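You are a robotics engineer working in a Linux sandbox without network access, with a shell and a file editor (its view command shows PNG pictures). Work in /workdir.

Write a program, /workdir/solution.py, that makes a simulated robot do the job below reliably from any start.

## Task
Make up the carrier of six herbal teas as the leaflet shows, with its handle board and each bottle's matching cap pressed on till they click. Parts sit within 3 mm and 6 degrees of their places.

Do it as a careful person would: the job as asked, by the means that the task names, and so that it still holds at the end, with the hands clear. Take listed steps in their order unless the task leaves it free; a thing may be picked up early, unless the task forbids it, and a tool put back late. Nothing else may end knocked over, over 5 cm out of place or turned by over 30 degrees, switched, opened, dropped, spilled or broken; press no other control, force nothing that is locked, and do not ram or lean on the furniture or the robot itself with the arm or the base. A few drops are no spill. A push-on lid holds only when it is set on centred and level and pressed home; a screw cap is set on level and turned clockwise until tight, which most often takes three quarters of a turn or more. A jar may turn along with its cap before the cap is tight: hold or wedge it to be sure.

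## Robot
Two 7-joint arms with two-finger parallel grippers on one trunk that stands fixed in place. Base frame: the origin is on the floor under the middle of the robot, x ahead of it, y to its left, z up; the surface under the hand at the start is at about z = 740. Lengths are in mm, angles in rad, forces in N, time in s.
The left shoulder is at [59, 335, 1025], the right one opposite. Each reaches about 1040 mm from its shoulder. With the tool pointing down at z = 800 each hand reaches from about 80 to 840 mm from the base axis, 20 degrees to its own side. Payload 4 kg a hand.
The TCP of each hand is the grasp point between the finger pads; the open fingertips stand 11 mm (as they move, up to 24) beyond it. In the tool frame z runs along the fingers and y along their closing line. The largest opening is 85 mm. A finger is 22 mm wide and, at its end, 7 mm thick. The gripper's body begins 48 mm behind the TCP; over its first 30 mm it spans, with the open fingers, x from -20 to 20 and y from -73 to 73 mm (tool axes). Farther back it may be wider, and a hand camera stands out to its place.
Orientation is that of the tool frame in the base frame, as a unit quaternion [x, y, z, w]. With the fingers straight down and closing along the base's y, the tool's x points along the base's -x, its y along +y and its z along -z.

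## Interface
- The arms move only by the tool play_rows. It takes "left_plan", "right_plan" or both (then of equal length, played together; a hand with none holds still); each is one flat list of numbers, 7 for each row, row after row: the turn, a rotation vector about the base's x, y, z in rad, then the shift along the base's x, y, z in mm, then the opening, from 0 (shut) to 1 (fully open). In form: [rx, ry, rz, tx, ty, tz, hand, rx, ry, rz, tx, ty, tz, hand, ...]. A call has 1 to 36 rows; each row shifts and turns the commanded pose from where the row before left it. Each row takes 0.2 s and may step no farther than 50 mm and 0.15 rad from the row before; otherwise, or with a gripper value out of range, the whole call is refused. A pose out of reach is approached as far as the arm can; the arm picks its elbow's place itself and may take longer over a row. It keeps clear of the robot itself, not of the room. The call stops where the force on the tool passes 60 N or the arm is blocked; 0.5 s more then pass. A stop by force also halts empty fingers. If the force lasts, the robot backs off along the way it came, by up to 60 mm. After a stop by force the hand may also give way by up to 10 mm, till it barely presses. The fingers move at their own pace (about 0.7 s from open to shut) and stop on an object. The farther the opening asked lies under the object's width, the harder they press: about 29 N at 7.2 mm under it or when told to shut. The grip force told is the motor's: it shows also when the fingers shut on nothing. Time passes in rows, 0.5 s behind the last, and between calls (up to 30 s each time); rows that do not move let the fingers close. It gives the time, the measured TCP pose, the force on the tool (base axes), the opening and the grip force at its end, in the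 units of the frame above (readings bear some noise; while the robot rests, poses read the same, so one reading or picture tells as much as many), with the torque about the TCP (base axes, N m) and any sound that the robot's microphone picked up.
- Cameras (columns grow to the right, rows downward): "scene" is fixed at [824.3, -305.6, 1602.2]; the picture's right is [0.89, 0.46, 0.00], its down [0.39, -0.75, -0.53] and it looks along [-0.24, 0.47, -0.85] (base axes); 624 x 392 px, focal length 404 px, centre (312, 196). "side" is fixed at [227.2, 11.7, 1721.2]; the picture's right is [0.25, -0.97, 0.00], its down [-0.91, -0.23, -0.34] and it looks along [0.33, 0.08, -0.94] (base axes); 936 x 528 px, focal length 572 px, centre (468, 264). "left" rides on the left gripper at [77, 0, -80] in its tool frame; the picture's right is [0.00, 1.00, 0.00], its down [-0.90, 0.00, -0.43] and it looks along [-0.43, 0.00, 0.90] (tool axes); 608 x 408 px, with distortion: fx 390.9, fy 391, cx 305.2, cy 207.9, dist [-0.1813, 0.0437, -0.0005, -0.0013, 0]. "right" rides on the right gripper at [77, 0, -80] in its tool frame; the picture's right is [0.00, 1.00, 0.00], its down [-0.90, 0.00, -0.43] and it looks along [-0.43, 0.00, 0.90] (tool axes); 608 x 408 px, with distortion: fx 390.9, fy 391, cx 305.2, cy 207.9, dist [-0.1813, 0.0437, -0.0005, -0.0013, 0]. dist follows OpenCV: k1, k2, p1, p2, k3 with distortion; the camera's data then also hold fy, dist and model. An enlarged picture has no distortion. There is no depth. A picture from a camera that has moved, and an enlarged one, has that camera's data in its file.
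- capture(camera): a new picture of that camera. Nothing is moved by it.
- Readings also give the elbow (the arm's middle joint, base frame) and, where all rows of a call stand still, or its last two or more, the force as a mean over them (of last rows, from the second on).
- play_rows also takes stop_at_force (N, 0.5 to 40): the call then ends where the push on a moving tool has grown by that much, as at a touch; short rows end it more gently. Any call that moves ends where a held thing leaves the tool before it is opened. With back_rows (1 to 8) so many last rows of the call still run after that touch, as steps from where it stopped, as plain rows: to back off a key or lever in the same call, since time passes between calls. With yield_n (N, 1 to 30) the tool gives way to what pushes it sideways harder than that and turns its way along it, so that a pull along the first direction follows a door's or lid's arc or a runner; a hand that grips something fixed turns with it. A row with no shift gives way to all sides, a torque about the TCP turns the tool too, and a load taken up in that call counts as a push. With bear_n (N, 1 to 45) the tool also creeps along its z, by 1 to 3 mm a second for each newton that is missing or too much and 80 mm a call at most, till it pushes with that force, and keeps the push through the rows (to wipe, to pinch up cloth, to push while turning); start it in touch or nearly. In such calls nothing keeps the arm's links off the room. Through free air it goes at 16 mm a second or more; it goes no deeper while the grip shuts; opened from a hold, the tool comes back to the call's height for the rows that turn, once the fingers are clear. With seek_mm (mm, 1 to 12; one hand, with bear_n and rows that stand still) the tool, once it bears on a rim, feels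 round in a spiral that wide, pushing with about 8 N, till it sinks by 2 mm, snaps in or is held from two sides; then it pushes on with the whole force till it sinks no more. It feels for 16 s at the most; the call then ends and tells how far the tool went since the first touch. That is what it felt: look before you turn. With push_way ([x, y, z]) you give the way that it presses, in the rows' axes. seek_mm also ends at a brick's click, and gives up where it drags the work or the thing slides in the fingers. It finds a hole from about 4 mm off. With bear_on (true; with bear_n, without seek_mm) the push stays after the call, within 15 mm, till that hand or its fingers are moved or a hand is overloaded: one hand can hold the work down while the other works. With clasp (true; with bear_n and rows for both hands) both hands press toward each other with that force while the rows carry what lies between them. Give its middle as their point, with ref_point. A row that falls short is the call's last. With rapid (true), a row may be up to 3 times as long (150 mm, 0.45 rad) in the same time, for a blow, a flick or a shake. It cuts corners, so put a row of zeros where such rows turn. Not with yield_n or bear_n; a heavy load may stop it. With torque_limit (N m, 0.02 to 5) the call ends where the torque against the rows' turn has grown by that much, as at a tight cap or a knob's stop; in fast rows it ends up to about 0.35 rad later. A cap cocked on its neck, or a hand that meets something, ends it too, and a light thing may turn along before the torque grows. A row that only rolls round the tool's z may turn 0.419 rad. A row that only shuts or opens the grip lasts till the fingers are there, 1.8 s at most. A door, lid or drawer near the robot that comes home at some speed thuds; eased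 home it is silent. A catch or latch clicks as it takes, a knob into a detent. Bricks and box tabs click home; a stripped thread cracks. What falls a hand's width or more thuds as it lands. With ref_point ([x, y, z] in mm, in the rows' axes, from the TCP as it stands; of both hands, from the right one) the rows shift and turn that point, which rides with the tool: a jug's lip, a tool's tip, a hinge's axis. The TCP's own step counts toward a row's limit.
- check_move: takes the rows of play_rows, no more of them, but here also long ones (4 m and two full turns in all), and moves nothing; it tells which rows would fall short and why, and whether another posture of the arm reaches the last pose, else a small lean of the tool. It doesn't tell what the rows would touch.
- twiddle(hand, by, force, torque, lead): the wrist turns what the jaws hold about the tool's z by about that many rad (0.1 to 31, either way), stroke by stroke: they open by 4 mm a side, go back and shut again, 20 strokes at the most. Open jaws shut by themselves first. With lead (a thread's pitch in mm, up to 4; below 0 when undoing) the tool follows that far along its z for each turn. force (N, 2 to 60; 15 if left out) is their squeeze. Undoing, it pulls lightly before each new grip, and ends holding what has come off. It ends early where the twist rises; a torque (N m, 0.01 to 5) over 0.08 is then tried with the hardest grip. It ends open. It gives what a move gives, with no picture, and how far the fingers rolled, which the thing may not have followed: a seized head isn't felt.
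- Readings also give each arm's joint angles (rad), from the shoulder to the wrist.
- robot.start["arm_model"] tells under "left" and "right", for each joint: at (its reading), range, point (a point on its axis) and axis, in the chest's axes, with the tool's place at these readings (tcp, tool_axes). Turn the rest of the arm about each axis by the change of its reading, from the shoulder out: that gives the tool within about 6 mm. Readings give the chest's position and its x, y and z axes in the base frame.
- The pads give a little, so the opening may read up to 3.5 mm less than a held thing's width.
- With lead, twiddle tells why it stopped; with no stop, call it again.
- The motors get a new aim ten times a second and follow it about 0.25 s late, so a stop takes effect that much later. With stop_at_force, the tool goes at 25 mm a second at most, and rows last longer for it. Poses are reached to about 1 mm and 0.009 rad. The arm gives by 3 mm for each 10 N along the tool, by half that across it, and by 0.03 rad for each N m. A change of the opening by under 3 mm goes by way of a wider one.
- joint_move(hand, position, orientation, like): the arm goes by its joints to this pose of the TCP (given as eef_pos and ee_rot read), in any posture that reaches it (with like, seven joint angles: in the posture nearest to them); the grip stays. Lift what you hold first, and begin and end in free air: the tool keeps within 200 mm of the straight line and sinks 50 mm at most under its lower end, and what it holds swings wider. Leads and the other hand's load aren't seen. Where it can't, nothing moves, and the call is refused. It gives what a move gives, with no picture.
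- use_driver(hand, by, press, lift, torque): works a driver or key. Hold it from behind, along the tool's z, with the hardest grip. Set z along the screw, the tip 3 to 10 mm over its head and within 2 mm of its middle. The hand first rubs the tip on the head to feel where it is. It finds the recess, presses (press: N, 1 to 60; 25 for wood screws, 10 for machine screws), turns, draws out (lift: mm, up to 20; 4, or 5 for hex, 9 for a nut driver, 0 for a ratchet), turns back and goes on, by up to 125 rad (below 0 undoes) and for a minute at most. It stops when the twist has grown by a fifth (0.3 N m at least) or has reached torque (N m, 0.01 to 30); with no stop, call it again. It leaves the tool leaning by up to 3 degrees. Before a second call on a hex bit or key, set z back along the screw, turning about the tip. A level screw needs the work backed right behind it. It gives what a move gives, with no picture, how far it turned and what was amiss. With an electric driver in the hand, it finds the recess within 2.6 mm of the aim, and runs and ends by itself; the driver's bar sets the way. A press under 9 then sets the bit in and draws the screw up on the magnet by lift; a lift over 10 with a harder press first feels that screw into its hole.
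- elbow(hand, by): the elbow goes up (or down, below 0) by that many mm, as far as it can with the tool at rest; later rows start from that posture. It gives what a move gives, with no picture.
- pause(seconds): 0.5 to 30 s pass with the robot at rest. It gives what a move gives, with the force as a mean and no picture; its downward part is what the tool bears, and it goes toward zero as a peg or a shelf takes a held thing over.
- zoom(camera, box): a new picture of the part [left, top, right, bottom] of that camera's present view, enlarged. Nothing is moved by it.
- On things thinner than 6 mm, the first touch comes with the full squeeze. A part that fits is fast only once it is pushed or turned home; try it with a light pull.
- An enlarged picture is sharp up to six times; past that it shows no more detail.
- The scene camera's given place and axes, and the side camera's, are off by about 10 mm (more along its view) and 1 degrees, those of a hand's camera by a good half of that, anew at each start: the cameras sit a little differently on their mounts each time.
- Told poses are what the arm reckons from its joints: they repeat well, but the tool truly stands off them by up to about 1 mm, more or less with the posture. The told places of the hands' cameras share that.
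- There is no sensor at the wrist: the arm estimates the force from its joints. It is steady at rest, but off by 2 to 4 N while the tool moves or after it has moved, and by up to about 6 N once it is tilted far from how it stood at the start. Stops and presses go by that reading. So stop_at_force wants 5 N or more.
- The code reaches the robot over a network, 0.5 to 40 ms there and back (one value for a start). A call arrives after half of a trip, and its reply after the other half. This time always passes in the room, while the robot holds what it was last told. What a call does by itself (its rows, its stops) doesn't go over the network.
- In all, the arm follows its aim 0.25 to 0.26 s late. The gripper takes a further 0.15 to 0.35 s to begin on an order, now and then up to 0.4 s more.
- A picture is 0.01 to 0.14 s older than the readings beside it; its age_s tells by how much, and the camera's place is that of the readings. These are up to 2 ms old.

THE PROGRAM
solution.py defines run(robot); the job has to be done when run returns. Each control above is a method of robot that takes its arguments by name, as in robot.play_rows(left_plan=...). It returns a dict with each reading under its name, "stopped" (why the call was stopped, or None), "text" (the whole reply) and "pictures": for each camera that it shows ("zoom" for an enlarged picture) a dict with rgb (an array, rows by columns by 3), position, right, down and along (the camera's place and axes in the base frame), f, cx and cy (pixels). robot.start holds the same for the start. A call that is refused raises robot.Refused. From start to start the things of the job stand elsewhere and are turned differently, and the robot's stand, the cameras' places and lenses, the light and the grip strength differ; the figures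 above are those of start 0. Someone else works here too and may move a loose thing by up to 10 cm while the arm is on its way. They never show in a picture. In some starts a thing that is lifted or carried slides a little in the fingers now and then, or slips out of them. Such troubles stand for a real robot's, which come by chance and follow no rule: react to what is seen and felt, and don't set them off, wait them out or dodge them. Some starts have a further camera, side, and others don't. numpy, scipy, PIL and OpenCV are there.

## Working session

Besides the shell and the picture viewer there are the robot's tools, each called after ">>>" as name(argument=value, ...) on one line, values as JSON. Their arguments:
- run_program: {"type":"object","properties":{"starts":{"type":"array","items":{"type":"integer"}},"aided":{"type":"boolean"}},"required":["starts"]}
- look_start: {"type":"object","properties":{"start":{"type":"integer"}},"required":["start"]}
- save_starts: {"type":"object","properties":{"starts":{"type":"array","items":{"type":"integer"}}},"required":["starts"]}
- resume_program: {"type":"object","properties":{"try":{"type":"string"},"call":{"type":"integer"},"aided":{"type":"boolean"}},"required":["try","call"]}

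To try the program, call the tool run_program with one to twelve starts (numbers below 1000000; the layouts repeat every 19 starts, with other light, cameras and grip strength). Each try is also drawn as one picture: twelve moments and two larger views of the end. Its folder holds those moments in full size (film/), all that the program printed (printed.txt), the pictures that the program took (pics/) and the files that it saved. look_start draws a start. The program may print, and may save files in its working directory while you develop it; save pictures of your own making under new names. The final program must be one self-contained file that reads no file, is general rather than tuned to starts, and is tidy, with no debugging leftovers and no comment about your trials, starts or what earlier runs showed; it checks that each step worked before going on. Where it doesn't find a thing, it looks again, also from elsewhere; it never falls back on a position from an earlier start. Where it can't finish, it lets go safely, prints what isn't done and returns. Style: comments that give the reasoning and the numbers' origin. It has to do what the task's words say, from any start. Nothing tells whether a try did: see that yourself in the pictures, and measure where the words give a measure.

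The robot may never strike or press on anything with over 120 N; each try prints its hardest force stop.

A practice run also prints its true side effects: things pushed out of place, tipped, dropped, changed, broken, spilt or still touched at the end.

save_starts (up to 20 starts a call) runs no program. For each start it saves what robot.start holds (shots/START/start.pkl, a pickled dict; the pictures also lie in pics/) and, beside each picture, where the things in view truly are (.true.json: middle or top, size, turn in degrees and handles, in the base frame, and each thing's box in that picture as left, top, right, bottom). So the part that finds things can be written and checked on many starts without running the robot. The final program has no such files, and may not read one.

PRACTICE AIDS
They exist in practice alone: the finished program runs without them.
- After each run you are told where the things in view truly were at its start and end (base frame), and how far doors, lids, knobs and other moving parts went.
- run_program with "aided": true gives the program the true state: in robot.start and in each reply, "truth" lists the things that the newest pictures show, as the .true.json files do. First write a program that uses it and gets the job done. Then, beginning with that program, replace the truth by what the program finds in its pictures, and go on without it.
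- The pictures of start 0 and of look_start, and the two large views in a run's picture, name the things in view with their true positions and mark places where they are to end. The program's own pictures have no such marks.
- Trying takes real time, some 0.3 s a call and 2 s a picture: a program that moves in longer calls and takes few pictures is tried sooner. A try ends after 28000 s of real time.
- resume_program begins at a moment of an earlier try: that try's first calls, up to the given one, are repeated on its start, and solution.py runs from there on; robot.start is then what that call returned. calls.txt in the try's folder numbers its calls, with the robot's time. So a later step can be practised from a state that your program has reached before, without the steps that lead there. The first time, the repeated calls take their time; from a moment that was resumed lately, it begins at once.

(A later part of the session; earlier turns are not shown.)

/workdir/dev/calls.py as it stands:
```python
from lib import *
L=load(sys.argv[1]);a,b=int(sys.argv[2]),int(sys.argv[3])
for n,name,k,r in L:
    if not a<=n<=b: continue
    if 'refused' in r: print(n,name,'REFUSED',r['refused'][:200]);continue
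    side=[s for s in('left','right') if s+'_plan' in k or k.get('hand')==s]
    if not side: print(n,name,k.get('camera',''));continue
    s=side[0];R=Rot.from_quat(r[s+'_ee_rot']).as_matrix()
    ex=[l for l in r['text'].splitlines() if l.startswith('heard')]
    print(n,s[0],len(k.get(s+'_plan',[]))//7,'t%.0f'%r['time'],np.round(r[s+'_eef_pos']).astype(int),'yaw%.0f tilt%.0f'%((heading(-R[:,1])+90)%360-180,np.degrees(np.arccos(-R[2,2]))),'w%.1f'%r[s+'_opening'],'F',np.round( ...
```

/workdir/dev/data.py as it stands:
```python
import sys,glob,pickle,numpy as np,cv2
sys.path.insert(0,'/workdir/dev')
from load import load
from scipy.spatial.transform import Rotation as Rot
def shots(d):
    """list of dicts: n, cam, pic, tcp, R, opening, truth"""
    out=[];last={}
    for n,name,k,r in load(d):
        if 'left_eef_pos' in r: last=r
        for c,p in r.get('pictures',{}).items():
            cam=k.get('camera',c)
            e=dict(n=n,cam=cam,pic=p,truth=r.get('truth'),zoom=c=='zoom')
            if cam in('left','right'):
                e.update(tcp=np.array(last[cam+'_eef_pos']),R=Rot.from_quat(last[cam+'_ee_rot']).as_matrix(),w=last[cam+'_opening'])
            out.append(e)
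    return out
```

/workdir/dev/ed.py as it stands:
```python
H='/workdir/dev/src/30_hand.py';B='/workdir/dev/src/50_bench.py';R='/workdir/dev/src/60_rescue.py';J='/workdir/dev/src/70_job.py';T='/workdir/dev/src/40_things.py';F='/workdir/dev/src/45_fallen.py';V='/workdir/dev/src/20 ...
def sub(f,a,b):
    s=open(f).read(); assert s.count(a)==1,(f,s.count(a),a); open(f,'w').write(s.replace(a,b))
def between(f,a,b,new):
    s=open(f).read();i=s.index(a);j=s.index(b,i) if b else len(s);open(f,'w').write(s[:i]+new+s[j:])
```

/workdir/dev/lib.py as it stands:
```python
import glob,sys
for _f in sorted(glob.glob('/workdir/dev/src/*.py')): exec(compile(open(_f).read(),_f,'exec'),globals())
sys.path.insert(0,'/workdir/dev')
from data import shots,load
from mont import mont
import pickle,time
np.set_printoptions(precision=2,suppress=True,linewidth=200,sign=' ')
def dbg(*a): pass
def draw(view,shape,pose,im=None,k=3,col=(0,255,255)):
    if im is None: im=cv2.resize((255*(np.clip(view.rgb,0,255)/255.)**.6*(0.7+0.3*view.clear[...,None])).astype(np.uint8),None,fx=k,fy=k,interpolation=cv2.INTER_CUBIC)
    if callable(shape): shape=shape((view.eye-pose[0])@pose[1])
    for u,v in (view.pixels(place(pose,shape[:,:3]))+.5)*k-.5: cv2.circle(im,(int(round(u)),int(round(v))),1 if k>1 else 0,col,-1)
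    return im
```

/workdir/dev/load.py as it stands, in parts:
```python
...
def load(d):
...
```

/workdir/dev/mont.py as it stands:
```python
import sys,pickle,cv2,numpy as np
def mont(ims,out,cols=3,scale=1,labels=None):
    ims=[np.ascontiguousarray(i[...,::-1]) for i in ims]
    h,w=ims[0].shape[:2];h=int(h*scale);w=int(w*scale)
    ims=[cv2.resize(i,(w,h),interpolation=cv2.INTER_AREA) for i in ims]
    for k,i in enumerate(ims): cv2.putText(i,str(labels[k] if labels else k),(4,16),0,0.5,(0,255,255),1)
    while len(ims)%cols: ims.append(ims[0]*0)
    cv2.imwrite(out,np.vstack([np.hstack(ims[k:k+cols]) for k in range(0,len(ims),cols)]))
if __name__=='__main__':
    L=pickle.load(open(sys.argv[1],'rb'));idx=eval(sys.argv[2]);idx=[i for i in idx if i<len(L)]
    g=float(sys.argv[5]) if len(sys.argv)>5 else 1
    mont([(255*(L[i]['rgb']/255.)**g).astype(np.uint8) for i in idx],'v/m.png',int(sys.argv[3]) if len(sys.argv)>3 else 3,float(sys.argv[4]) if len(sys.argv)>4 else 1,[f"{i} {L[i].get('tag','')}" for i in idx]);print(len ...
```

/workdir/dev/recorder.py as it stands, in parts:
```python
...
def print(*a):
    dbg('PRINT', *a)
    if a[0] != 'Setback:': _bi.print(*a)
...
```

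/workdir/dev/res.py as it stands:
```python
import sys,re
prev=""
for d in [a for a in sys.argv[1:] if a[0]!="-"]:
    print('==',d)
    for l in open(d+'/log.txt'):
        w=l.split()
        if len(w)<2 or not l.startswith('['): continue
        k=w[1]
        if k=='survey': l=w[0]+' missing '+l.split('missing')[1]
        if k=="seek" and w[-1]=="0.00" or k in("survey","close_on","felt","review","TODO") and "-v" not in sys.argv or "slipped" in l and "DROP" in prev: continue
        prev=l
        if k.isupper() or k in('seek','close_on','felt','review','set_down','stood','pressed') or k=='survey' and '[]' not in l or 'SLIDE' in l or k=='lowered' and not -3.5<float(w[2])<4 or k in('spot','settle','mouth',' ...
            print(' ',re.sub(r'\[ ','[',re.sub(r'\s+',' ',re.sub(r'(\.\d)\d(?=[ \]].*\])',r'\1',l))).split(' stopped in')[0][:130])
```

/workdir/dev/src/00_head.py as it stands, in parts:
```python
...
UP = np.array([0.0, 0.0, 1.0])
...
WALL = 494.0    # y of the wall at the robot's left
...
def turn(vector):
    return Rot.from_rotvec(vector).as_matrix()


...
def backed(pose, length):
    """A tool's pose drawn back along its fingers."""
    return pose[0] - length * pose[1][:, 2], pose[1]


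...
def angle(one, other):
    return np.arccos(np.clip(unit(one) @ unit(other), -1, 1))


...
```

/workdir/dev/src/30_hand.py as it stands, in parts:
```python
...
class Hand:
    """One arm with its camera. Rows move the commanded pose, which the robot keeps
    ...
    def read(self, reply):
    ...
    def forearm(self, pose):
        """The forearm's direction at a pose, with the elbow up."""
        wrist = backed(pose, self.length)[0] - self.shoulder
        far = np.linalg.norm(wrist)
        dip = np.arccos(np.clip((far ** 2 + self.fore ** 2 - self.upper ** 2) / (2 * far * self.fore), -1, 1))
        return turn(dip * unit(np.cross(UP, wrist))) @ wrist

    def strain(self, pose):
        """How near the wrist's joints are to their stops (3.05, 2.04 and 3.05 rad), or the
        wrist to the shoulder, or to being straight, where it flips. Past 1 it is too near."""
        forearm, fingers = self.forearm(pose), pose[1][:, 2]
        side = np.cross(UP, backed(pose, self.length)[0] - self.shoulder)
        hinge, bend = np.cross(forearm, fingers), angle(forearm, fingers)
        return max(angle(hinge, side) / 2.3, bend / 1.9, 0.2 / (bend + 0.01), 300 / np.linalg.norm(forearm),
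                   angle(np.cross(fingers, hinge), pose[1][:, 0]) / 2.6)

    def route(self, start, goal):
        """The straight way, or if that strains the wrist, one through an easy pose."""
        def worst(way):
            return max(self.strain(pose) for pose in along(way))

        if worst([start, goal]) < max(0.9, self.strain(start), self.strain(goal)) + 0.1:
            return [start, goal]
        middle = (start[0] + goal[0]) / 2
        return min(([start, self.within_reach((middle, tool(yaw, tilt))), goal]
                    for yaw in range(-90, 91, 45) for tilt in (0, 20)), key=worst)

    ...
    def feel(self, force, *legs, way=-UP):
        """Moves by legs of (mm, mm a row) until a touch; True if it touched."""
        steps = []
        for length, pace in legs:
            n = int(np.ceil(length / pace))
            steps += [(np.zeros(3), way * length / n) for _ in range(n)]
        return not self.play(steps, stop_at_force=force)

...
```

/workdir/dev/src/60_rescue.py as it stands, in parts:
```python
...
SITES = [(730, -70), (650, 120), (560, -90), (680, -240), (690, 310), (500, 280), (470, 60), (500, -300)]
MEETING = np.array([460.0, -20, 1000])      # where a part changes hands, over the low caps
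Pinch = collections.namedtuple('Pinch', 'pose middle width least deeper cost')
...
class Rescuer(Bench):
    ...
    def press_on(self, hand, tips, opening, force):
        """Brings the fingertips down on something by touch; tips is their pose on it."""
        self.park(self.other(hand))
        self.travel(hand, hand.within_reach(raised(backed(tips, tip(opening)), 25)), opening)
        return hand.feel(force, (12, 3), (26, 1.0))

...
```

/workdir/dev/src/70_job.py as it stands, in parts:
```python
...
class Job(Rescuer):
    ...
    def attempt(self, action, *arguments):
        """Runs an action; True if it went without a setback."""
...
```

```bash
cd /workdir; python dev/res.py -v runs/018_* | grep -v " seek \|stood\|felt\|close_on\|missing\|TODO\|set_down" | cut -c1-110
```

```text
== runs/018_start65
  [50] SWUNG [-0.7 0. 0. ] [0. 1.6 0. ] 
  [81] lowered 52.0 False
  [88] review handle 0.7 [0. 0. 0.] [-0. -0. -0.] 
  [92] lowered 51.1 False
  [99] review handle 0.6 [-0.8 -0.7 1.3] [-0.0 1.9 0.06] 
  [139] DROP yellow bottle 4 11 [741.5 403.3 1030.26] 
  [180] FOUND yellow bottle 0.6 [700.9 404.2 802.83] tilt 34 
  [180] RESCUE left [0. 0. 58.] 50.6 tilt 12 
  [243] DROP red bottle 4 11 [761.6 172.6 1029.17] 
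  [426] DROP green cap 5 12 [512.4 -197.4 946.67] 
  [453] DROP green cap 6 13 [512.4 -195.5 958.45] 
  [519] PRINT Done 
== runs/018_start66
  [48] SWUNG [-1.4 0. 0. ] [0. -2.7 0. ] 
  [80] lowered 51.1 False
  [86] review handle 0.6 [1.6 0.2 1.1] [0.1 -4.0 -0.25] 
  [106] DROP yellow bottle 6 13 [532.3 287.4 1069.51] 
  [157] PRINT Setback: no yellow bottle stands ready 
  [210] FOUND yellow bottle 0.6 [526.5 202.9 765.53] tilt 91 
  [210] RESCUE right [0. 0. 58.] 50.6 tilt 13 handover 
  [220] PRINT Setback: the arm fell short 
  [279] FOUND yellow bottle 0.6 [526.1 203.8 765.69] tilt 90 
  [279] RESCUE left [0. 0. 58.] 50.6 tilt 4 handover 
  [292] review yellow bottle 0.7 [0. 0. 0.] [0. -0. 0.] 
  [397] DROP green bottle 4 11 [446.8 352.4 1029.82] 
  [464] DROP yellow cap 5 12 [432.8 -176.6 946.31] 
  [529] DROP red cap 7 14 [537.4 -11.5 959. ] 
  [580] load red cap 0.9 moved 1.5 [-0.2 0.2 -1.4] [0.0 -0.1 0. ] SLIDE 
  [632] PRINT Done 
== runs/018_start67
  [49] SWUNG [-1.4 0. 0. ] [0. -2.8 0. ] 
  [80] lowered 48.2 False
  [86] review handle 0.6 [0.0 -0.2 4.9] [0.0 -5.7 0.29] 
  [90] lowered 47.3 False
  [96] review handle 0.6 [0. 0. 0.] [0. -0. -0.] 
  [115] DROP yellow bottle 6 13 [450.1 231.0 1069.1 ] 
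  [154] DROP yellow bottle 6 13 [738.2 384.5 1069.3 ] 
  [204] PRINT Setback: no yellow bottle stands ready 
  [314] FOUND yellow bottle 0.7 [522.3 279.9 766.57] tilt 90 
  [314] RESCUE left [0. 0. 45.] 50.6 tilt 27 handover 
  [328] review yellow bottle 0.5 [0. 0. 0.] [-0. 0. -0.] 
  [434] carrier [696.1 106.4 739.9] 1.7 [-0.0 -0.5 0.25] 0.57 
  [511] DROP red cap 5 12 [510.1 32.8 945.49] 
  [577] DROP green cap 5 12 [522.4 -42.7 945.85] 
  [642] PRINT Done 
== runs/018_start68
  [49] SWUNG [1.0 0. 0. ] [0. -1.6 0. ] 
  [80] lowered 54.5 False
  [86] review handle 0.7 [-0.2 0.0 1.1] [0.3 -2.3 -0.4 ] 
  [145] DROP red bottle 4 11 [664.1 384.3 1028.64] 
  [195] PRINT Setback: no red bottle stands ready 
  [247] FOUND red bottle 0.6 [749.2 386.3 765.58] tilt 90 
  [247] RESCUE left [0. 0. 58.] 50.6 tilt 6 handover 
  [260] review red bottle 0.7 [0. 0. 0.] [-0. -0. 0.] 
  [325] DROP green bottle 6 13 [575.0 371.8 1069.81] 
  [375] PRINT Setback: no green bottle stands ready 
  [428] FOUND green bottle 0.6 [547.2 286.8 765.45] tilt 90 
  [428] RESCUE left [0. 0. 58.] 50.6 tilt 13 handover 
  [441] review green bottle 0.6 [0. 0. 0.] [0. 0. 0.] 
  [525] DROP yellow cap 4 11 [606.3 -43.6 918.48] 
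  [628] DROP green cap 7 14 [652.0 -164.2 960.09] 
  [670] FOUND green cap 0.7 [683.2 -158.8 750.04] tilt 179 
  [670] RESCUE right [0. 0. 7.25] 38 tilt 1 handover 
  [682] PRINT Setback: a move was stopped:
  [684] PRINT Setback: a move was stopped:
  [731] FOUND green cap 0.7 [682.6 -158.4 749.51] tilt 179 
  [731] RESCUE right [0. 0. 7.25] 38 tilt 1 handover 
  [743] PRINT Setback: a move was stopped:
  [745] PRINT Setback: a move was stopped:
  [792] FOUND green cap 0.8 [681.8 -159.3 748.4 ] tilt 178 
  [792] DRAW right green cap [681.8 -159.3 756.2] [-90. 45. 0.] 30 
  [852] FOUND green cap 0.7 [681.8 -159.2 748.12] tilt 178 
  [852] RESCUE right [0. 0. 7.25] 38 tilt 2 handover 
  [864] PRINT Setback: a move was stopped:
  [866] PRINT Setback: a move was stopped:
  [924] FOUND green cap 0.8 [682.3 -159.5 749.18] tilt 178 
  [924] RESCUE right [0. 0. 7.25] 38 tilt 2 handover 
  [938] review green cap 0.7 [-0.5 0.0 -0.4] [-0.0 3.8 0. ] 
  [1002] PRINT Done 
== runs/018_start69
  [49] SWUNG [-0.8 0. 0. ] [0. -1.9 0. ] 
  [81] lowered 50.8 False
  [88] review handle 0.6 [1.5 0.0 2.5] [0.0 -3.7 0.01] 
  [128] DROP yellow bottle 5 12 [720.6 395.5 1055.25] 
  [180] FOUND yellow bottle 0.6 [664.9 456.2 765.52] tilt 89 
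  [180] RESCUE left [0. 0. 118.] 31 tilt 0 
  [249] FOUND yellow bottle 0.6 [664.9 455.9 766.84] tilt 89 
  [249] RESCUE left [0. 0. 25.] 50.6 tilt 26 handover 
  [262] review yellow bottle 0.5 [-1.2 -0.0 0.8] [-0.0 3.8 -0.35] 
  [367] DROP green bottle 5 12 [416. 236.4 1055.53] 
  [418] PRINT Setback: no green bottle stands ready 
  [472] FOUND green bottle 0.6 [492.5 189.8 764.23] tilt 89 
  [472] RESCUE right [0. 0. 72.] 50.6 tilt 16 handover 
  [486] review green bottle 0.7 [0. 0. 0.] [0. -0. 0.] 
  [497] PRINT Setback: the green bottle has slipped out 
  [554] FOUND green bottle 0.6 [395.2 98.5 764.04] tilt 89 
  [554] RESCUE right [0. 0. 58.] 50.6 tilt 2 handover 
  [568] review green bottle 0.6 [-0.8 -0.2 -0.1] [0.0 -2.8 -1.16] 
  [637] DROP yellow cap 6 13 [440.8 -62.8 958.64] 
  [744] DROP green cap 6 13 [616.2 -135.4 959.77] 
  [807] PRINT Done 
== runs/018_start70
  [49] SWUNG [0.2 0. 0. ] [0. 3.3 0. ] 
  [81] lowered 48.7 False
  [87] review handle 0.5 [0.0 -0.0 -1.1] [0.1 3.6 -0.01] 
  [127] DROP yellow bottle 7 14 [469.9 262.0 1069.06] 
  [168] FOUND yellow bottle 0.7 [521.2 238.0 765.96] tilt 89 
  [168] RESCUE right [0. 0. 25.] 50.6 tilt 21 handover 
  [182] review yellow bottle 0.6 [0. 0. 0.] [-0. -0. -0.] 
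  [283] DROP red bottle 6 13 [604.5 399.7 1069.55] 
  [336] FOUND red bottle 0.6 [685.1 365.4 767.77] tilt 91 
  [336] RESCUE left [0. 0. 58.] 50.6 tilt 9 handover 
  [349] review red bottle 0.5 [0. 0. 0.] [-0. -0. -0.] 
  [493] DROP red cap 5 12 [423.4 -27.6 945.41] 
  [560] DROP green cap 7 14 [514.6 -110.1 958.47] 
  [624] PRINT Done 
== runs/018_start71
  [48] SWUNG [1.6 0. 0. ] [0. -1.5 0. ] 
  [79] lowered 59.6 False
  [85] review handle 0.6 [-3.9 0.4 5.1] [-0.0 -2.3 -0.17] 
  [124] DROP yellow bottle 4 11 [713.6 407.5 1030.64] 
  [176] FOUND yellow bottle 0.6 [646.5 455.2 766.04] tilt 89 
  [176] RESCUE left [0. 0. 118.] 31 tilt 0 
  [244] FOUND yellow bottle 0.7 [647.0 454.2 768.68] tilt 90 
  [244] RESCUE left [0. 0. 25.] 50.6 tilt 26 handover 
  [253] PRINT Setback: the yellow bottle has slipped out 
  [258] PRINT Setback: the arm fell short 
  [297] FOUND yellow bottle 0.6 [683.9 450.5 766.38] tilt 89 
  [297] RESCUE left [0. 0. 45.] 50.6 tilt 33 handover 
  [310] review yellow bottle 0.5 [4.2 0.2 -2.2] [-0. 2.0 0. ] 
  [416] carrier [685.7 112.0 739.8] 3.2 [0.7 -0.3 0.07] 0.59 
  [435] DROP green bottle 6 13 [541.7 168.0 1069.57] 
  [466] load green bottle 0.9 moved 3.4 [-1.2 0.1 0.7] [0.0 1.2 -0. ] SLIDE 
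  [469] lowered 5.1 False
  [482] DROP yellow cap 4 11 [414.4 -118.7 918.15] 
  [530] DROP yellow cap 5 12 [563.3 77.2 947.31] 
  [653] PRINT Done 
== runs/018_start72
  [49] SWUNG [0.0 0. 0. ] [0. -1.7 0. ] 
  [81] lowered 51.2 False
  [87] review handle 0.7 [-4.5 0.0 7.4 ] [-0.1 -2.4 -0.11] 
  [107] DROP yellow bottle 4 11 [537.7 230.8 1029.1 ] 
  [194] DROP red bottle 5 12 [625.0 373.6 1055.52] 
  [246] FOUND red bottle 0.6 [681.9 433.2 766.99] tilt 90 
  [246] RESCUE left [0. 0. 58.] 50.6 tilt 23 handover 
  [260] review red bottle 0.5 [-5.9 -0.9 4.5 ] [-0.1 0.3 0.9 ] 
  [365] DROP yellow cap 4 11 [436.0 -124.6 918.16] 
  [430] DROP red cap 7 14 [561.3 -19.3 958.52] 
  [532] PRINT Done 
```

```bash
cd /workdir/dev; python calls.py ../runs/018_start68 672 692 | cut -c1-330; python calls.py ../runs/018_start68 926 950 | cut -c1-200; python calls.py ../runs/018_start66 211 226 | cut -c1-300
```

```text
672 r 17 t1069 [ 682 -159  816] yaw90 tilt0 w48.3 F [ 0 -1  1] elb [ 412 -269 1247] q  
673 capture right
674 r 2 t1070 [ 683 -159  804] yaw90 tilt0 w48.3 F [ 0  0  2] elb [ 416 -268 1241] q  
675 r 21 t1075 [ 683 -159  765] yaw90 tilt0 w48.3 F [ 0  0  1] elb [ 426 -267 1223] q  
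676 r 1 t1076 [ 683 -159  767] yaw90 tilt0 w48.3 F [ 1  0  1] elb [ 425 -267 1224] q  
677 r 2 t1077 [ 683 -159  766] yaw90 tilt0 w38.1 F [ 1  0  1] elb [ 425 -267 1224] q  
678 r 9 t1079 [ 683 -159  792] yaw90 tilt0 w38.1 F [ 0 -1  0] elb [ 419 -268 1236] q  
679 r 36 t1087 [ 595 -107  978] yaw-51 tilt19 w38.1 F [ 0 -1  1] elb [ 275 -131 1327] q  
680 r 36 t1095 [ 460  -28 1008] yaw90 tilt90 w38.1 F [-2  1  3] elb [ 371 -300 1307] q  
681 r 1 t1096 [ 460  -28 1000] yaw91 tilt90 w38.1 F [-2  2  4] elb [ 376 -299 1301] q  
682 l 26 t1100 [  407   223  1043] yaw53 tilt56 w48.3 F [ 0  3  0] elb [  291   316  1376] q  stopped in row 17 (left hand): the arm was blocked; the commanded pose
683 l 2 t1101 [  408   223  1043] yaw53 tilt56 w63.4 F [ 0  2  0] elb [  291   316  1376] q  
684 l 2 t1102 [  407   222  1047] yaw53 tilt57 w63.4 F [ 0  2  1] elb [  291   320  1376] q  stopped in row 2 (left hand): the arm was blocked (forearm on somethin
685 l 11 t1104 [  341   351  1089] yaw0 tilt0 w63.4 F [-1  0  0] elb [   29   348  1444] q  
686 r 36 t1112 [581 -99 981] yaw-33 tilt0 w38.1 F [ 0  0  1] elb [ 290 -201 1353] q  
687 r 32 t1119 [ 682 -158  806] yaw90 tilt0 w38.1 F [-1 -1  3] elb [ 415 -269 1242] q  
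688 r 23 t1124 [ 683 -158  767] yaw90 tilt0 w38.1 F [ 0 -1  2] elb [ 426 -267 1223] q  stopped in row 23 (right hand): the force on the tool changed by as mu
689 r 2 t1126 [ 683 -158  767] yaw90 tilt0 w41.3 F [ 0 -1  1] elb [ 426 -267 1223] q  
690 r 2 t1127 [ 682 -158  766] yaw90 tilt0 w48.0 F [ 0 -1  1] elb [ 426 -267 1223] q  
691 r 5 t1129 [ 682 -157  811] yaw90 tilt0 w48.0 F [ 0  0  1] elb [ 414 -270 1244] q  
692 r 19 t1133 [ 359 -419 1090] yaw0 tilt0 w48.0 F [ 0 -2  1] elb [  60 -335 1446] q  
926 r 21 t1599 [ 680 -161  815] yaw-120 tilt2 w48.0 F [ 0  0  1] elb [ 393 -218 1257] q  
927 capture right
928 r 2 t1600 [ 680 -160  802] yaw-120 tilt2 w48.0 F [-1 -1  0] elb [ 395 -218 1253] q  
929 r 21 t1604 [ 682 -159  764] yaw-120 tilt2 w48.0 F [ 1  0  0] elb [ 406 -214 1234] q  
930 r 1 t1605 [ 682 -159  765] yaw-120 tilt2 w48.0 F [ 1 -1  1] elb [ 406 -214 1234] q  
931 r 2 t1607 [ 682 -160  765] yaw-120 tilt2 w38.1 F [ 1  0  1] elb [ 406 -214 1234] q  
932 r 9 t1609 [ 682 -159  790] yaw-120 tilt2 w38.1 F [ 1  0  0] elb [ 399 -215 1247] q  
933 r 30 t1616 [ 460  -28 1000] yaw-90 tilt90 w38.1 F [ 0  2  4] elb [ 371 -471 1271] q  
934 r 0 t1618 [ 460  -28 1000] yaw-90 tilt90 w38.1 F [-1  3  4] elb [ 373 -407 1295] q  
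935 l 36 t1626 [  439   176  1014] yaw133 tilt64 w48.3 F [ 0  2  2] elb [  325   323  1351] q  
936 l 9 t1628 [  459   140  1000] yaw-91 tilt90 w48.3 F [-1  0 -2] elb [  372   399  1298] q  
937 capture right
938 capture left
939 l 6 t1630 [ 458   56  994] yaw-66 tilt94 w48.3 F [ 0  1 -2] elb [  394   360  1280] q  
940 capture left
941 l 2 t1632 [ 459   44  995] yaw-67 tilt94 w48.3 F [ 0  1 -2] elb [  394   353  1280] q  
942 l 21 t1636 [ 459    6  998] yaw-67 tilt94 w48.3 F [ 0  0  0] elb [  393   331  1283] q  
943 l 1 t1637 [ 459    7  998] yaw-67 tilt94 w48.3 F [ 0  1 -2] elb [  393   332  1283] q  
944 l 2 t1638 [ 459    7  998] yaw-67 tilt94 w38.1 F [ 1  1 -2] elb [  393   332  1283] q  
945 r 2 t1640 [ 460  -28 1000] yaw-90 tilt90 w40.6 F [-2  0  2] elb [ 373 -407 1295] q  
946 r 2 t1641 [ 460  -28 1000] yaw-90 tilt90 w51.8 F [-2  1  2] elb [ 373 -407 1295] q  
947 r 11 t1643 [ 461 -138 1000] yaw-90 tilt90 w51.8 F [ 0  2  3] elb [ 352 -467 1295] q  
948 r 21 t1648 [ 360 -420 1090] yaw0 tilt0 w51.8 F [ 0 -1  0] elb [  61 -337 1446] q  
949 l 36 t1658 [ 462   10  979] yaw51 tilt0 w38.1 F [ 1  2  1] elb [  225   191  1386] q  
950 l 25 t1664 [ 465   12  957] yaw-75 tilt0 w38.1 F [-1  0  1] elb [  277   241  1374] q  
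211 l 7 t340 [  340   351  1090] yaw-0 tilt0 w85.3 F [-2 -2 -2] elb [   27   342  1444] q  
212 r 21 t345 [ 513  203  820] yaw100 tilt13 w60.9 F [-1  2  0] elb [ 304  -65 1242] q  
213 capture right
214 r 2 t346 [ 514  207  812] yaw100 tilt13 w60.9 F [-1  2 -1] elb [ 306  -61 1235] q  
215 r 21 t351 [ 524  208  773] yaw100 tilt13 w60.9 F [-1  2 -1] elb [ 316  -53 1211] q  
216 r 1 t352 [ 523  207  776] yaw100 tilt13 w60.9 F [-1  2  0] elb [ 315  -54 1214] q  
217 r 2 t353 [ 523  208  776] yaw100 tilt13 w50.3 F [ 0  4 -1] elb [ 315  -54 1214] q  
218 r 9 t356 [ 523  207  801] yaw100 tilt13 w50.3 F [-1  3 -2] elb [ 311  -59 1226] q  
219 r 36 t364 [471  -2 992] yaw-115 tilt46 w50.3 F [ 0  3 -2] elb [ 343 -515 1276] q  
220 r 8 t367 [462 -39 996] yaw-93 tilt45 w50.3 F [-2  2 -3] elb [ 466 -366  920] q  
221 l 2 t368 [  340   351  1090] yaw-0 tilt0 w85.3 F [-1 -1  2] elb [   27   342  1444] q  
222 l 2 t369 [  340   351  1120] yaw-0 tilt0 w85.3 F [-3  0  3] elb [   24   343  1444] q  
223 l 2 t370 [  340   351  1089] yaw0 tilt0 w85.3 F [-1  0  2] elb [   29   342  1444] q  
224 r 36 t377 [ 522  208  928] yaw100 tilt13 w50.3 F [ 0  4 -2] elb [ 394 -100 1138] q  
225 r 5 t379 [ 522  208  815] yaw100 tilt13 w50.3 F [-1  2 -3] elb [ 419 -115 1069] q  
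226 r 0 t382 [ 522  208  816] yaw100 tilt13 w50.3 F [ 2  2 -3] elb [ 344  -84 1214] q  
```

```bash
cd /workdir/dev; python calls.py ../runs/018_start69 484 499 | cut -c1-230;  python calls.py ../runs/018_start71 245 260 | cut -c1-230; cat calls.py; grep -n "felt\|close_on" ../runs/018_start69/log.txt ../runs/018_start71/log.txt | cut -c15-120
```

```text
484 l 11 t818 [  460   105  1119] yaw0 tilt45 w41.0 F [ 0  4  1] elb [  161   299  1432] q  
485 capture right
486 capture left
487 l 6 t821 [  460    44  1060] yaw0 tilt45 w41.0 F [ 0  4  0] elb [  182   279  1424] q  
488 capture left
489 l 2 t822 [  460    36  1052] yaw1 tilt45 w41.0 F [ 0  3 -2] elb [  186   276  1423] q  
490 l 18 t826 [  460    11  1026] yaw0 tilt45 w41.0 F [ 1  4  0] elb [  199   264  1416] q  
491 l 1 t827 [  460    12  1027] yaw1 tilt45 w41.0 F [ 1  4  0] elb [  199   265  1417] q  
492 l 2 t828 [  460    12  1027] yaw1 tilt45 w30.2 F [ 1  4  0] elb [  199   265  1417] q  
493 r 2 t830 [460 -38 989] yaw-90 tilt45 w54.0 F [ 0 -2 -1] elb [ 223 -281 1410] q  
494 r 2 t831 [460 -38 989] yaw-90 tilt45 w64.8 F [ 0 -2  0] elb [ 223 -281 1410] q  
495 r 11 t834 [ 460 -116 1066] yaw-90 tilt45 w64.8 F [ 1  1 -1] elb [ 182 -311 1427] q  
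496 r 14 t837 [ 359 -420 1090] yaw-0 tilt0 w64.8 F [ 0 -1  1] elb [  60 -336 1446] q  
497 l 14 t844 [  420    10  1073] yaw15 tilt0 w10.1 F [ 2  4  2] elb [  157   181  1406] q   heard: thud
498 l 2 t846 [  420    10  1072] yaw15 tilt0 w24.8 F [ 1  2  1] elb [  158   180  1406] q  
499 l 2 t847 [  420    10  1102] yaw15 tilt0 w24.8 F [ 2  0  0] elb [  158   183  1407] q  
245 r 1 t420 [ 360 -420 1091] yaw0 tilt0 w54.8 F [ 0  0  0] elb [  62 -336 1446] q  
246 l 12 t423 [ 695  415  822] yaw-31 tilt26 w61.3 F [-2 -2  0] elb [  464   305  1140] q  
247 capture left
248 l 2 t424 [ 692  420  810] yaw-30 tilt26 w61.3 F [ 0 -4  2] elb [  468   310  1126] q  
249 l 21 t429 [ 681  432  776] yaw-30 tilt26 w61.3 F [ 0  0  0] elb [  466   311  1135] q  
250 l 1 t430 [ 682  431  777] yaw-30 tilt26 w61.3 F [ 0  0  0] elb [  466   311  1134] q  
251 l 2 t432 [ 682  431  778] yaw-30 tilt26 w50.8 F [ 0  0  0] elb [  466   311  1134] q  
252 l 9 t434 [ 682  431  803] yaw-30 tilt26 w50.8 F [ 0  0 -2] elb [  462   311  1148] q  
253 l 36 t437 [ 682  432  936] yaw-31 tilt25 w0.0 F [ 0 -2  0] elb [  434   311  1216] q  stopped in row 8 (left hand): the held thing left the tool; the comman
254 l 2 t438 [ 682  432  932] yaw-31 tilt25 w14.9 F [ 0 -2  0] elb [  435   311  1215] q  
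255 l 2 t439 [ 688  422  959] yaw-32 tilt24 w14.9 F [ 0 -2 -1] elb [  438   310  1209] q  
256 r 2 t440 [ 360 -420 1091] yaw0 tilt0 w69.9 F [ 1 -1  0] elb [  62 -336 1446] q  
257 r 2 t441 [ 360 -420 1121] yaw0 tilt0 w69.9 F [-1  0  1] elb [  59 -335 1446] q  
258 l 11 t444 [  339   349  1086] yaw0 tilt0 w14.9 F [ 1  0  0] elb [   29   341  1444] q  
259 r 2 t445 [ 360 -420 1090] yaw0 tilt0 w69.9 F [-2  1  1] elb [  63 -336 1446] q  
260 l 1 t446 [  340   350  1090] yaw0 tilt0 w14.9 F [-1 -2 -2] elb [   31   341  1444] q  
from lib import *
L=load(sys.argv[1]);a,b=int(sys.argv[2]),int(sys.argv[3])
for n,name,k,r in L:
    if not a<=n<=b: continue
    if 'refused' in r: print(n,name,'REFUSED',r['refused'][:200]);continue
    side=[s for s in('left','right') if s+'_plan' in k or k.get('hand')==s]
    if not side: print(n,name,k.get('camera',''));continue
    s=side[0];R=Rot.from_quat(r[s+'_ee_rot']).as_matrix()
    ex=[l for l in r['text'].splitlines() if l.startswith('heard')]
    print(n,s[0],len(k.get(s+'_plan',[]))//7,'t%.0f'%r['time'],np.round(r[s+'_eef_pos']).astype(int),'yaw%.0f tilt%.0f'%((heading(-R[:,1])+90)%360-180,np.degrees(np.arccos(-R[2,2]))),'w%.1f'%r[s+'_opening'],'F',np.round(r[s+'_force']).astype(int),'elb',np.round(r[s+'_elbow']).astype(int),'q',np.round(r[s+'_joint angles'],1) if len(sys.argv)>4 else '',(r['stopped'] or '')[:70],*ex)
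art69/log.txt:75:[183] close_on green bottle [0.3  0.03 1.11] 0.72
art69/log.txt:76:[185] felt False -1.1
art69/log.txt:91:[252] close_on yellow bottle [-0.81  0.98 -0.59] 0.49
art69/log.txt:92:[254] felt False -3.4
art69/log.txt:94:[264] close_on yellow bottle [ 0.41 -0.13 -0.23] 0.69
art69/log.txt:95:[266] felt False -0.4
art69/log.txt:172:[475] close_on green bottle [-0.55 -1.29  0.4 ] 0.59
art69/log.txt:173:[477] felt False -4.7
art69/log.txt:176:[488] close_on green bottle [-0.39 -0.44 -1.27] 0.60
art69/log.txt:177:[490] felt False -1.3
art69/log.txt:197:[558] close_on green bottle [ 0.03 -0.17  2.06] 0.63
art69/log.txt:198:[560] felt False -4.5
art69/log.txt:201:[570] close_on green bottle [-1.03  0.83  0.73] 0.59
art69/log.txt:202:[572] felt False 0.1
art71/log.txt:70:[179] close_on red bottle [ 0.86 -0.39  1.29] 0.71
art71/log.txt:71:[181] felt False -1.2
art71/log.txt:86:[247] close_on yellow bottle [-0.51  0.85 -1.61] 0.55
art71/log.txt:87:[249] felt False -3.1
art71/log.txt:104:[300] close_on yellow bottle [-0.72  0.87  0.05] 0.55
art71/log.txt:105:[302] felt False -3.4
art71/log.txt:107:[312] close_on yellow bottle [ 0.22 -1.69  0.25] 0.60
art71/log.txt:108:[314] felt False -1.0
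```

```bash
cd /workdir/dev; python calls.py ../runs/018_start66 217 226 q | cut -c1-200; python - <<'EOF'
from lib import *
L=load('../runs/018_start66');st=L[0][3]
class Fk: start=st
h=Hand(Fk,'right');print(h.length,h.upper,h.fore)
print(np.array(st['arm_model']['right']['range']).T)
R={n:(name,k,r) for n,name,k,r in L}
h.read(R[218][2]);p=h.pose
for n in(219,220):
    rows=np.array(R[n][1]['right_plan']).reshape(-1,7)
    for i,row in enumerate(rows):
        p=(p[0]+row[3:6],turn(row[:3])@p[1])
        f,g=h.forearm(p),p[1][:,2];side=np.cross(UP,backed(p,h.length)[0]-h.shoulder);hinge=np.cross(f,g)
        if i%3==0: print(n,i,p[0].round(),g.round(2),'%.2f'%h.strain(p),'%.2f %.2f %.2f'%(angle(hinge,side),angle(f,g),angle(np.cross(g,hinge),p[1][:,0])))
print(R[220][2]['text'][:600])
L=load('../runs/018_start68');R={n:(name,k,r) for n,name,k,r in L}
print(R[682][2]['stopped'],R[684][2]['stopped'])
EOF
```

```text
217 r 2 t353 [ 523  208  776] yaw100 tilt13 w50.3 F [ 0  4 -1] elb [ 315  -54 1214] q [ 0.8  1.1 -0.2  0.9  0.4  1.   0.6] 
218 r 9 t356 [ 523  207  801] yaw100 tilt13 w50.3 F [-1  3 -2] elb [ 311  -59 1226] q [ 0.8  1.1 -0.2  0.9  0.4  1.   0.6] 
219 r 36 t364 [471  -2 992] yaw-115 tilt46 w50.3 F [ 0  3 -2] elb [ 343 -515 1276] q [-0.5  0.9 -1.6  1.9  1.   0.5  2.9] 
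220 r 8 t367 [462 -39 996] yaw-93 tilt45 w50.3 F [-2  2 -3] elb [ 466 -366  920] q [-0.   1.8 -2.8  1.9  1.6  2.   3.1] 
221 l 2 t368 [  340   351  1090] yaw-0 tilt0 w85.3 F [-1 -1  2] elb [   27   342  1444] q [ 0.2 -0.1  0.2  1.8  0.   1.4  0.1] 
222 l 2 t369 [  340   351  1120] yaw-0 tilt0 w85.3 F [-3  0  3] elb [   24   343  1444] q [ 0.2 -0.1  0.2  1.7  0.   1.5  0. ] 
223 l 2 t370 [  340   351  1089] yaw0 tilt0 w85.3 F [-1  0  2] elb [   29   342  1444] q [ 0.2 -0.1  0.2  1.8  0.   1.4  0. ] 
224 r 36 t377 [ 522  208  928] yaw100 tilt13 w50.3 F [ 0  4 -2] elb [ 394 -100 1138] q [ 0.6  1.3 -1.7  0.7  1.7  1.8  0.4] 
225 r 5 t379 [ 522  208  815] yaw100 tilt13 w50.3 F [-1  2 -3] elb [ 419 -115 1069] q [ 0.6  1.5 -1.7  0.9  1.8  1.6  0.3] 
226 r 0 t382 [ 522  208  816] yaw100 tilt13 w50.3 F [ 2  2 -3] elb [ 344  -84 1214] q [ 0.7  1.1 -0.6  0.9  0.7  1.1  0.5] 
309.50059773771034 420.75125668261524 314.4527627482385
[[-3.05 -2.2  -3.05  0.03 -3.05 -2.04 -3.05]
 [ 3.05  2.2   3.05  2.53  3.05  2.04  3.05]]
219 0 [ 523.  207.  816.] [ 0.22  0.05 -0.97] 0.54 0.18 1.03 0.73
219 3 [ 523.  207.  872.] [ 0.22  0.05 -0.97] 0.60 0.17 1.15 0.75
219 6 [ 523.  207.  953.] [ 0.22  0.05 -0.97] 0.72 0.16 1.36 0.79
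219 9 [ 520.  196.  968.] [ 0.27  0.07 -0.96] 0.66 0.19 1.26 0.89
219 12 [ 514.  173.  971.] [ 0.34  0.12 -0.93] 0.53 0.24 1.02 1.08
219 15 [ 509.  150.  974.] [ 0.4   0.19 -0.9 ] 0.52 0.29 0.79 1.29
219 18 [ 503.  127.  977.] [ 0.44  0.28 -0.86] 0.59 0.30 0.58 1.53
219 21 [ 497.  104.  980.] [ 0.44  0.37 -0.82] 0.73 0.21 0.39 1.89
219 24 [ 492.   81.  982.] [ 0.43  0.46 -0.78] 1.00 0.20 0.24 2.59
219 27 [ 486.   59.  985.] [ 0.39  0.54 -0.75] 1.02 0.92 0.26 2.65
219 30 [ 480.   36.  988.] [ 0.32  0.61 -0.72] 0.78 1.21 0.41 2.03
219 33 [ 474.   13.  991.] [ 0.24  0.67 -0.7 ] 0.73 1.22 0.59 1.69
220 0 [469. -10. 994.] [ 0.15  0.7  -0.7 ] 0.71 1.14 0.76 1.45
220 3 [463. -33. 996.] [ 0.05  0.71 -0.7 ] 0.68 1.03 0.92 1.24
220 6 [460. -44. 991.] [ 0.    0.71 -0.71] 0.67 0.99 0.99 1.12
time: 366.8
left_eef_pos: [339.7, 350.9, 1090.0]
left_ee_rot: [1.0, -0.001, 0.002, 0.0]
left_force: [-0.8, -1.1, 1.8]
left_ft_torque: [0.08, -0.22, 0.25]
left_opening: 85.3
left_grasp_force: 0.1
left_joint angles: [0.195, -0.086, 0.25, 1.798, 0.021, 1.424, 0.052]
left_elbow: [27.0, 342.1, 1444.0]
right_eef_pos: [461.6, -38.6, 995.9]
right_ee_rot: [-0.635, 0.671, 0.268, 0.274]
right_force: [-2.0, 1.5, -2.7]
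right_ft_torque: [-0.26, 0.02, -0.18]
right_opening: 50.3
right_grasp_force: 26.4
right_joint angles: [-0.045, 1.827, -2.752, 1.868, 1.637, 1.983, 3.063]
right_elbow: [466.1, -366.0, 920.1]

stopped in row 17 (left hand): the arm was blocked; the commanded pose is now the measured one stopped in row 2 (left hand): the arm was blocked (forearm on something outside); the commanded pose is now the measured one
```

```bash
cd /workdir; ls shots | head -50; ls v | head -80
```

```text
0
1
10
11
12
13
14
15
16
17
18
2
3
4
5
6
7
8
9
m.png
m1.png
scenes0.png
scenes12.png
scenes18.png
scenes6.png
sides0.png
sides1.png
```

```bash
cd /workdir
cd dev; cat > e3.py <<'EOF'
from ed import *
between(H,"    def strain(self, pose):","    def route",'''    def strain(self, pose):
        """How near the wrist's joints are to their stops (3.05, 2.04 and 3.05 rad), or the wrist
        to the shoulder, the wall, or being straight, where it flips. Past 1 it is too near."""
        forearm, fingers, wrist = self.forearm(pose), pose[1][:, 2], backed(pose, self.length)[0]
        hinge, bend = np.cross(forearm, fingers), angle(forearm, fingers)
        return max(angle(hinge, np.cross(UP, wrist - self.shoulder)) / 2.3, bend / 1.9,
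                   angle(np.cross(fingers, hinge), pose[1][:, 0]) / 2.6,
                   300 / np.linalg.norm(forearm), (wrist[1] - WALL + 150) / 100, 0.3 / (bend + 0.01))

''')
sub(R,"np.array([460.0, -20, 1000])","np.array([460.0, -60, 1000])")
sub(R,"return hand.feel(force, (12, 3), (26, 1.0))","return hand.feel(force, (12, 3), (34, 1.0))")
EOF
python e3.py; cat t_plan.py | head -40; awk 'length>120 && !/dbg\(/ {print FILENAME": "FNR": "length}' src/*.py
```

```text
from lib import *
import json
class Fake:
    def __init__(s,start): s.start=start
def truth(n):
    T={}
    for f in glob.glob(f'shots/{n}/**/*.true.json',recursive=True):
        J=json.load(open(f));J=J if isinstance(J,list) else J.get('things',J)
        for t in J: T[t['name'],tuple(t['centre'])]=t
    return list(T.values())
def job_of(n):
    j=Job(Fake(pickle.load(open(f'shots/{n}/start.pkl','rb'))))
    for t in truth(n):
        c=t['centre'];nm=t['name']
        if 'carrier' in nm: j.carrier=Thing('carrier',at(c[0],c[1],740,t['yaw']+90))
        elif 'divider' in nm: j.loose.append(Thing('divider',at(c[0],c[1],744,t['yaw'])))
        elif 'handle' in nm: j.loose.append(Thing('handle',at(c[0],c[1],744,t['yaw'])))
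        elif 'tea bottle' in nm: j.loose.append(Thing('bottle',at(c[0],c[1],740),nm.split()[0]))
        elif 'bottle cap' in nm: j.loose.append(Thing('cap',at(c[0],c[1],740),nm.split()[0]))
    j.rack=Thing('rack',at(749,-75,744))
    return j
if __name__=='__main__':
  for n in range(19):
    j=job_of(n);o=[];t0=time.time();H=None
    for k,(kind,col,seat) in enumerate(STEPS):
        h=j.right if kind=='handle' else j.left;g=j.goal(seat)
        if k==1:
            H=[t for t in j.loose if t.kind=='handle'][0];o.append('(%.0f)'%min(j.choose(h,t,g)[0] for t in j.loose if t.kind==kind));j.loose.remove(H)
        if k==2:j.loose.append(H)
        P=[(j.choose(h,t,g),t) for t in j.loose if (t.kind,t.colour)==(kind,col)]
        if not P: o.append('--');continue
        p,t=min(P,key=lambda f:f[0][0])
        o.append('INF' if p[0]==np.inf else '%.0f:%d/%d/%d'%(p[0],p[4],p[5],round(heading(p[2][1][:,0]))))
        j.loose.remove(t);t.pose=g;j.placed.append(t)
    print(n,' '.join(o),'%.0fs'%(time.time()-t0))
src/40_things.py: 121: 121
src/45_fallen.py: 23: 122
src/60_rescue.py: 125: 121
src/60_rescue.py: 229: 123
src/60_rescue.py: 255: 133
src/70_job.py: 222: 126
src/70_job.py: 319: 125
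```

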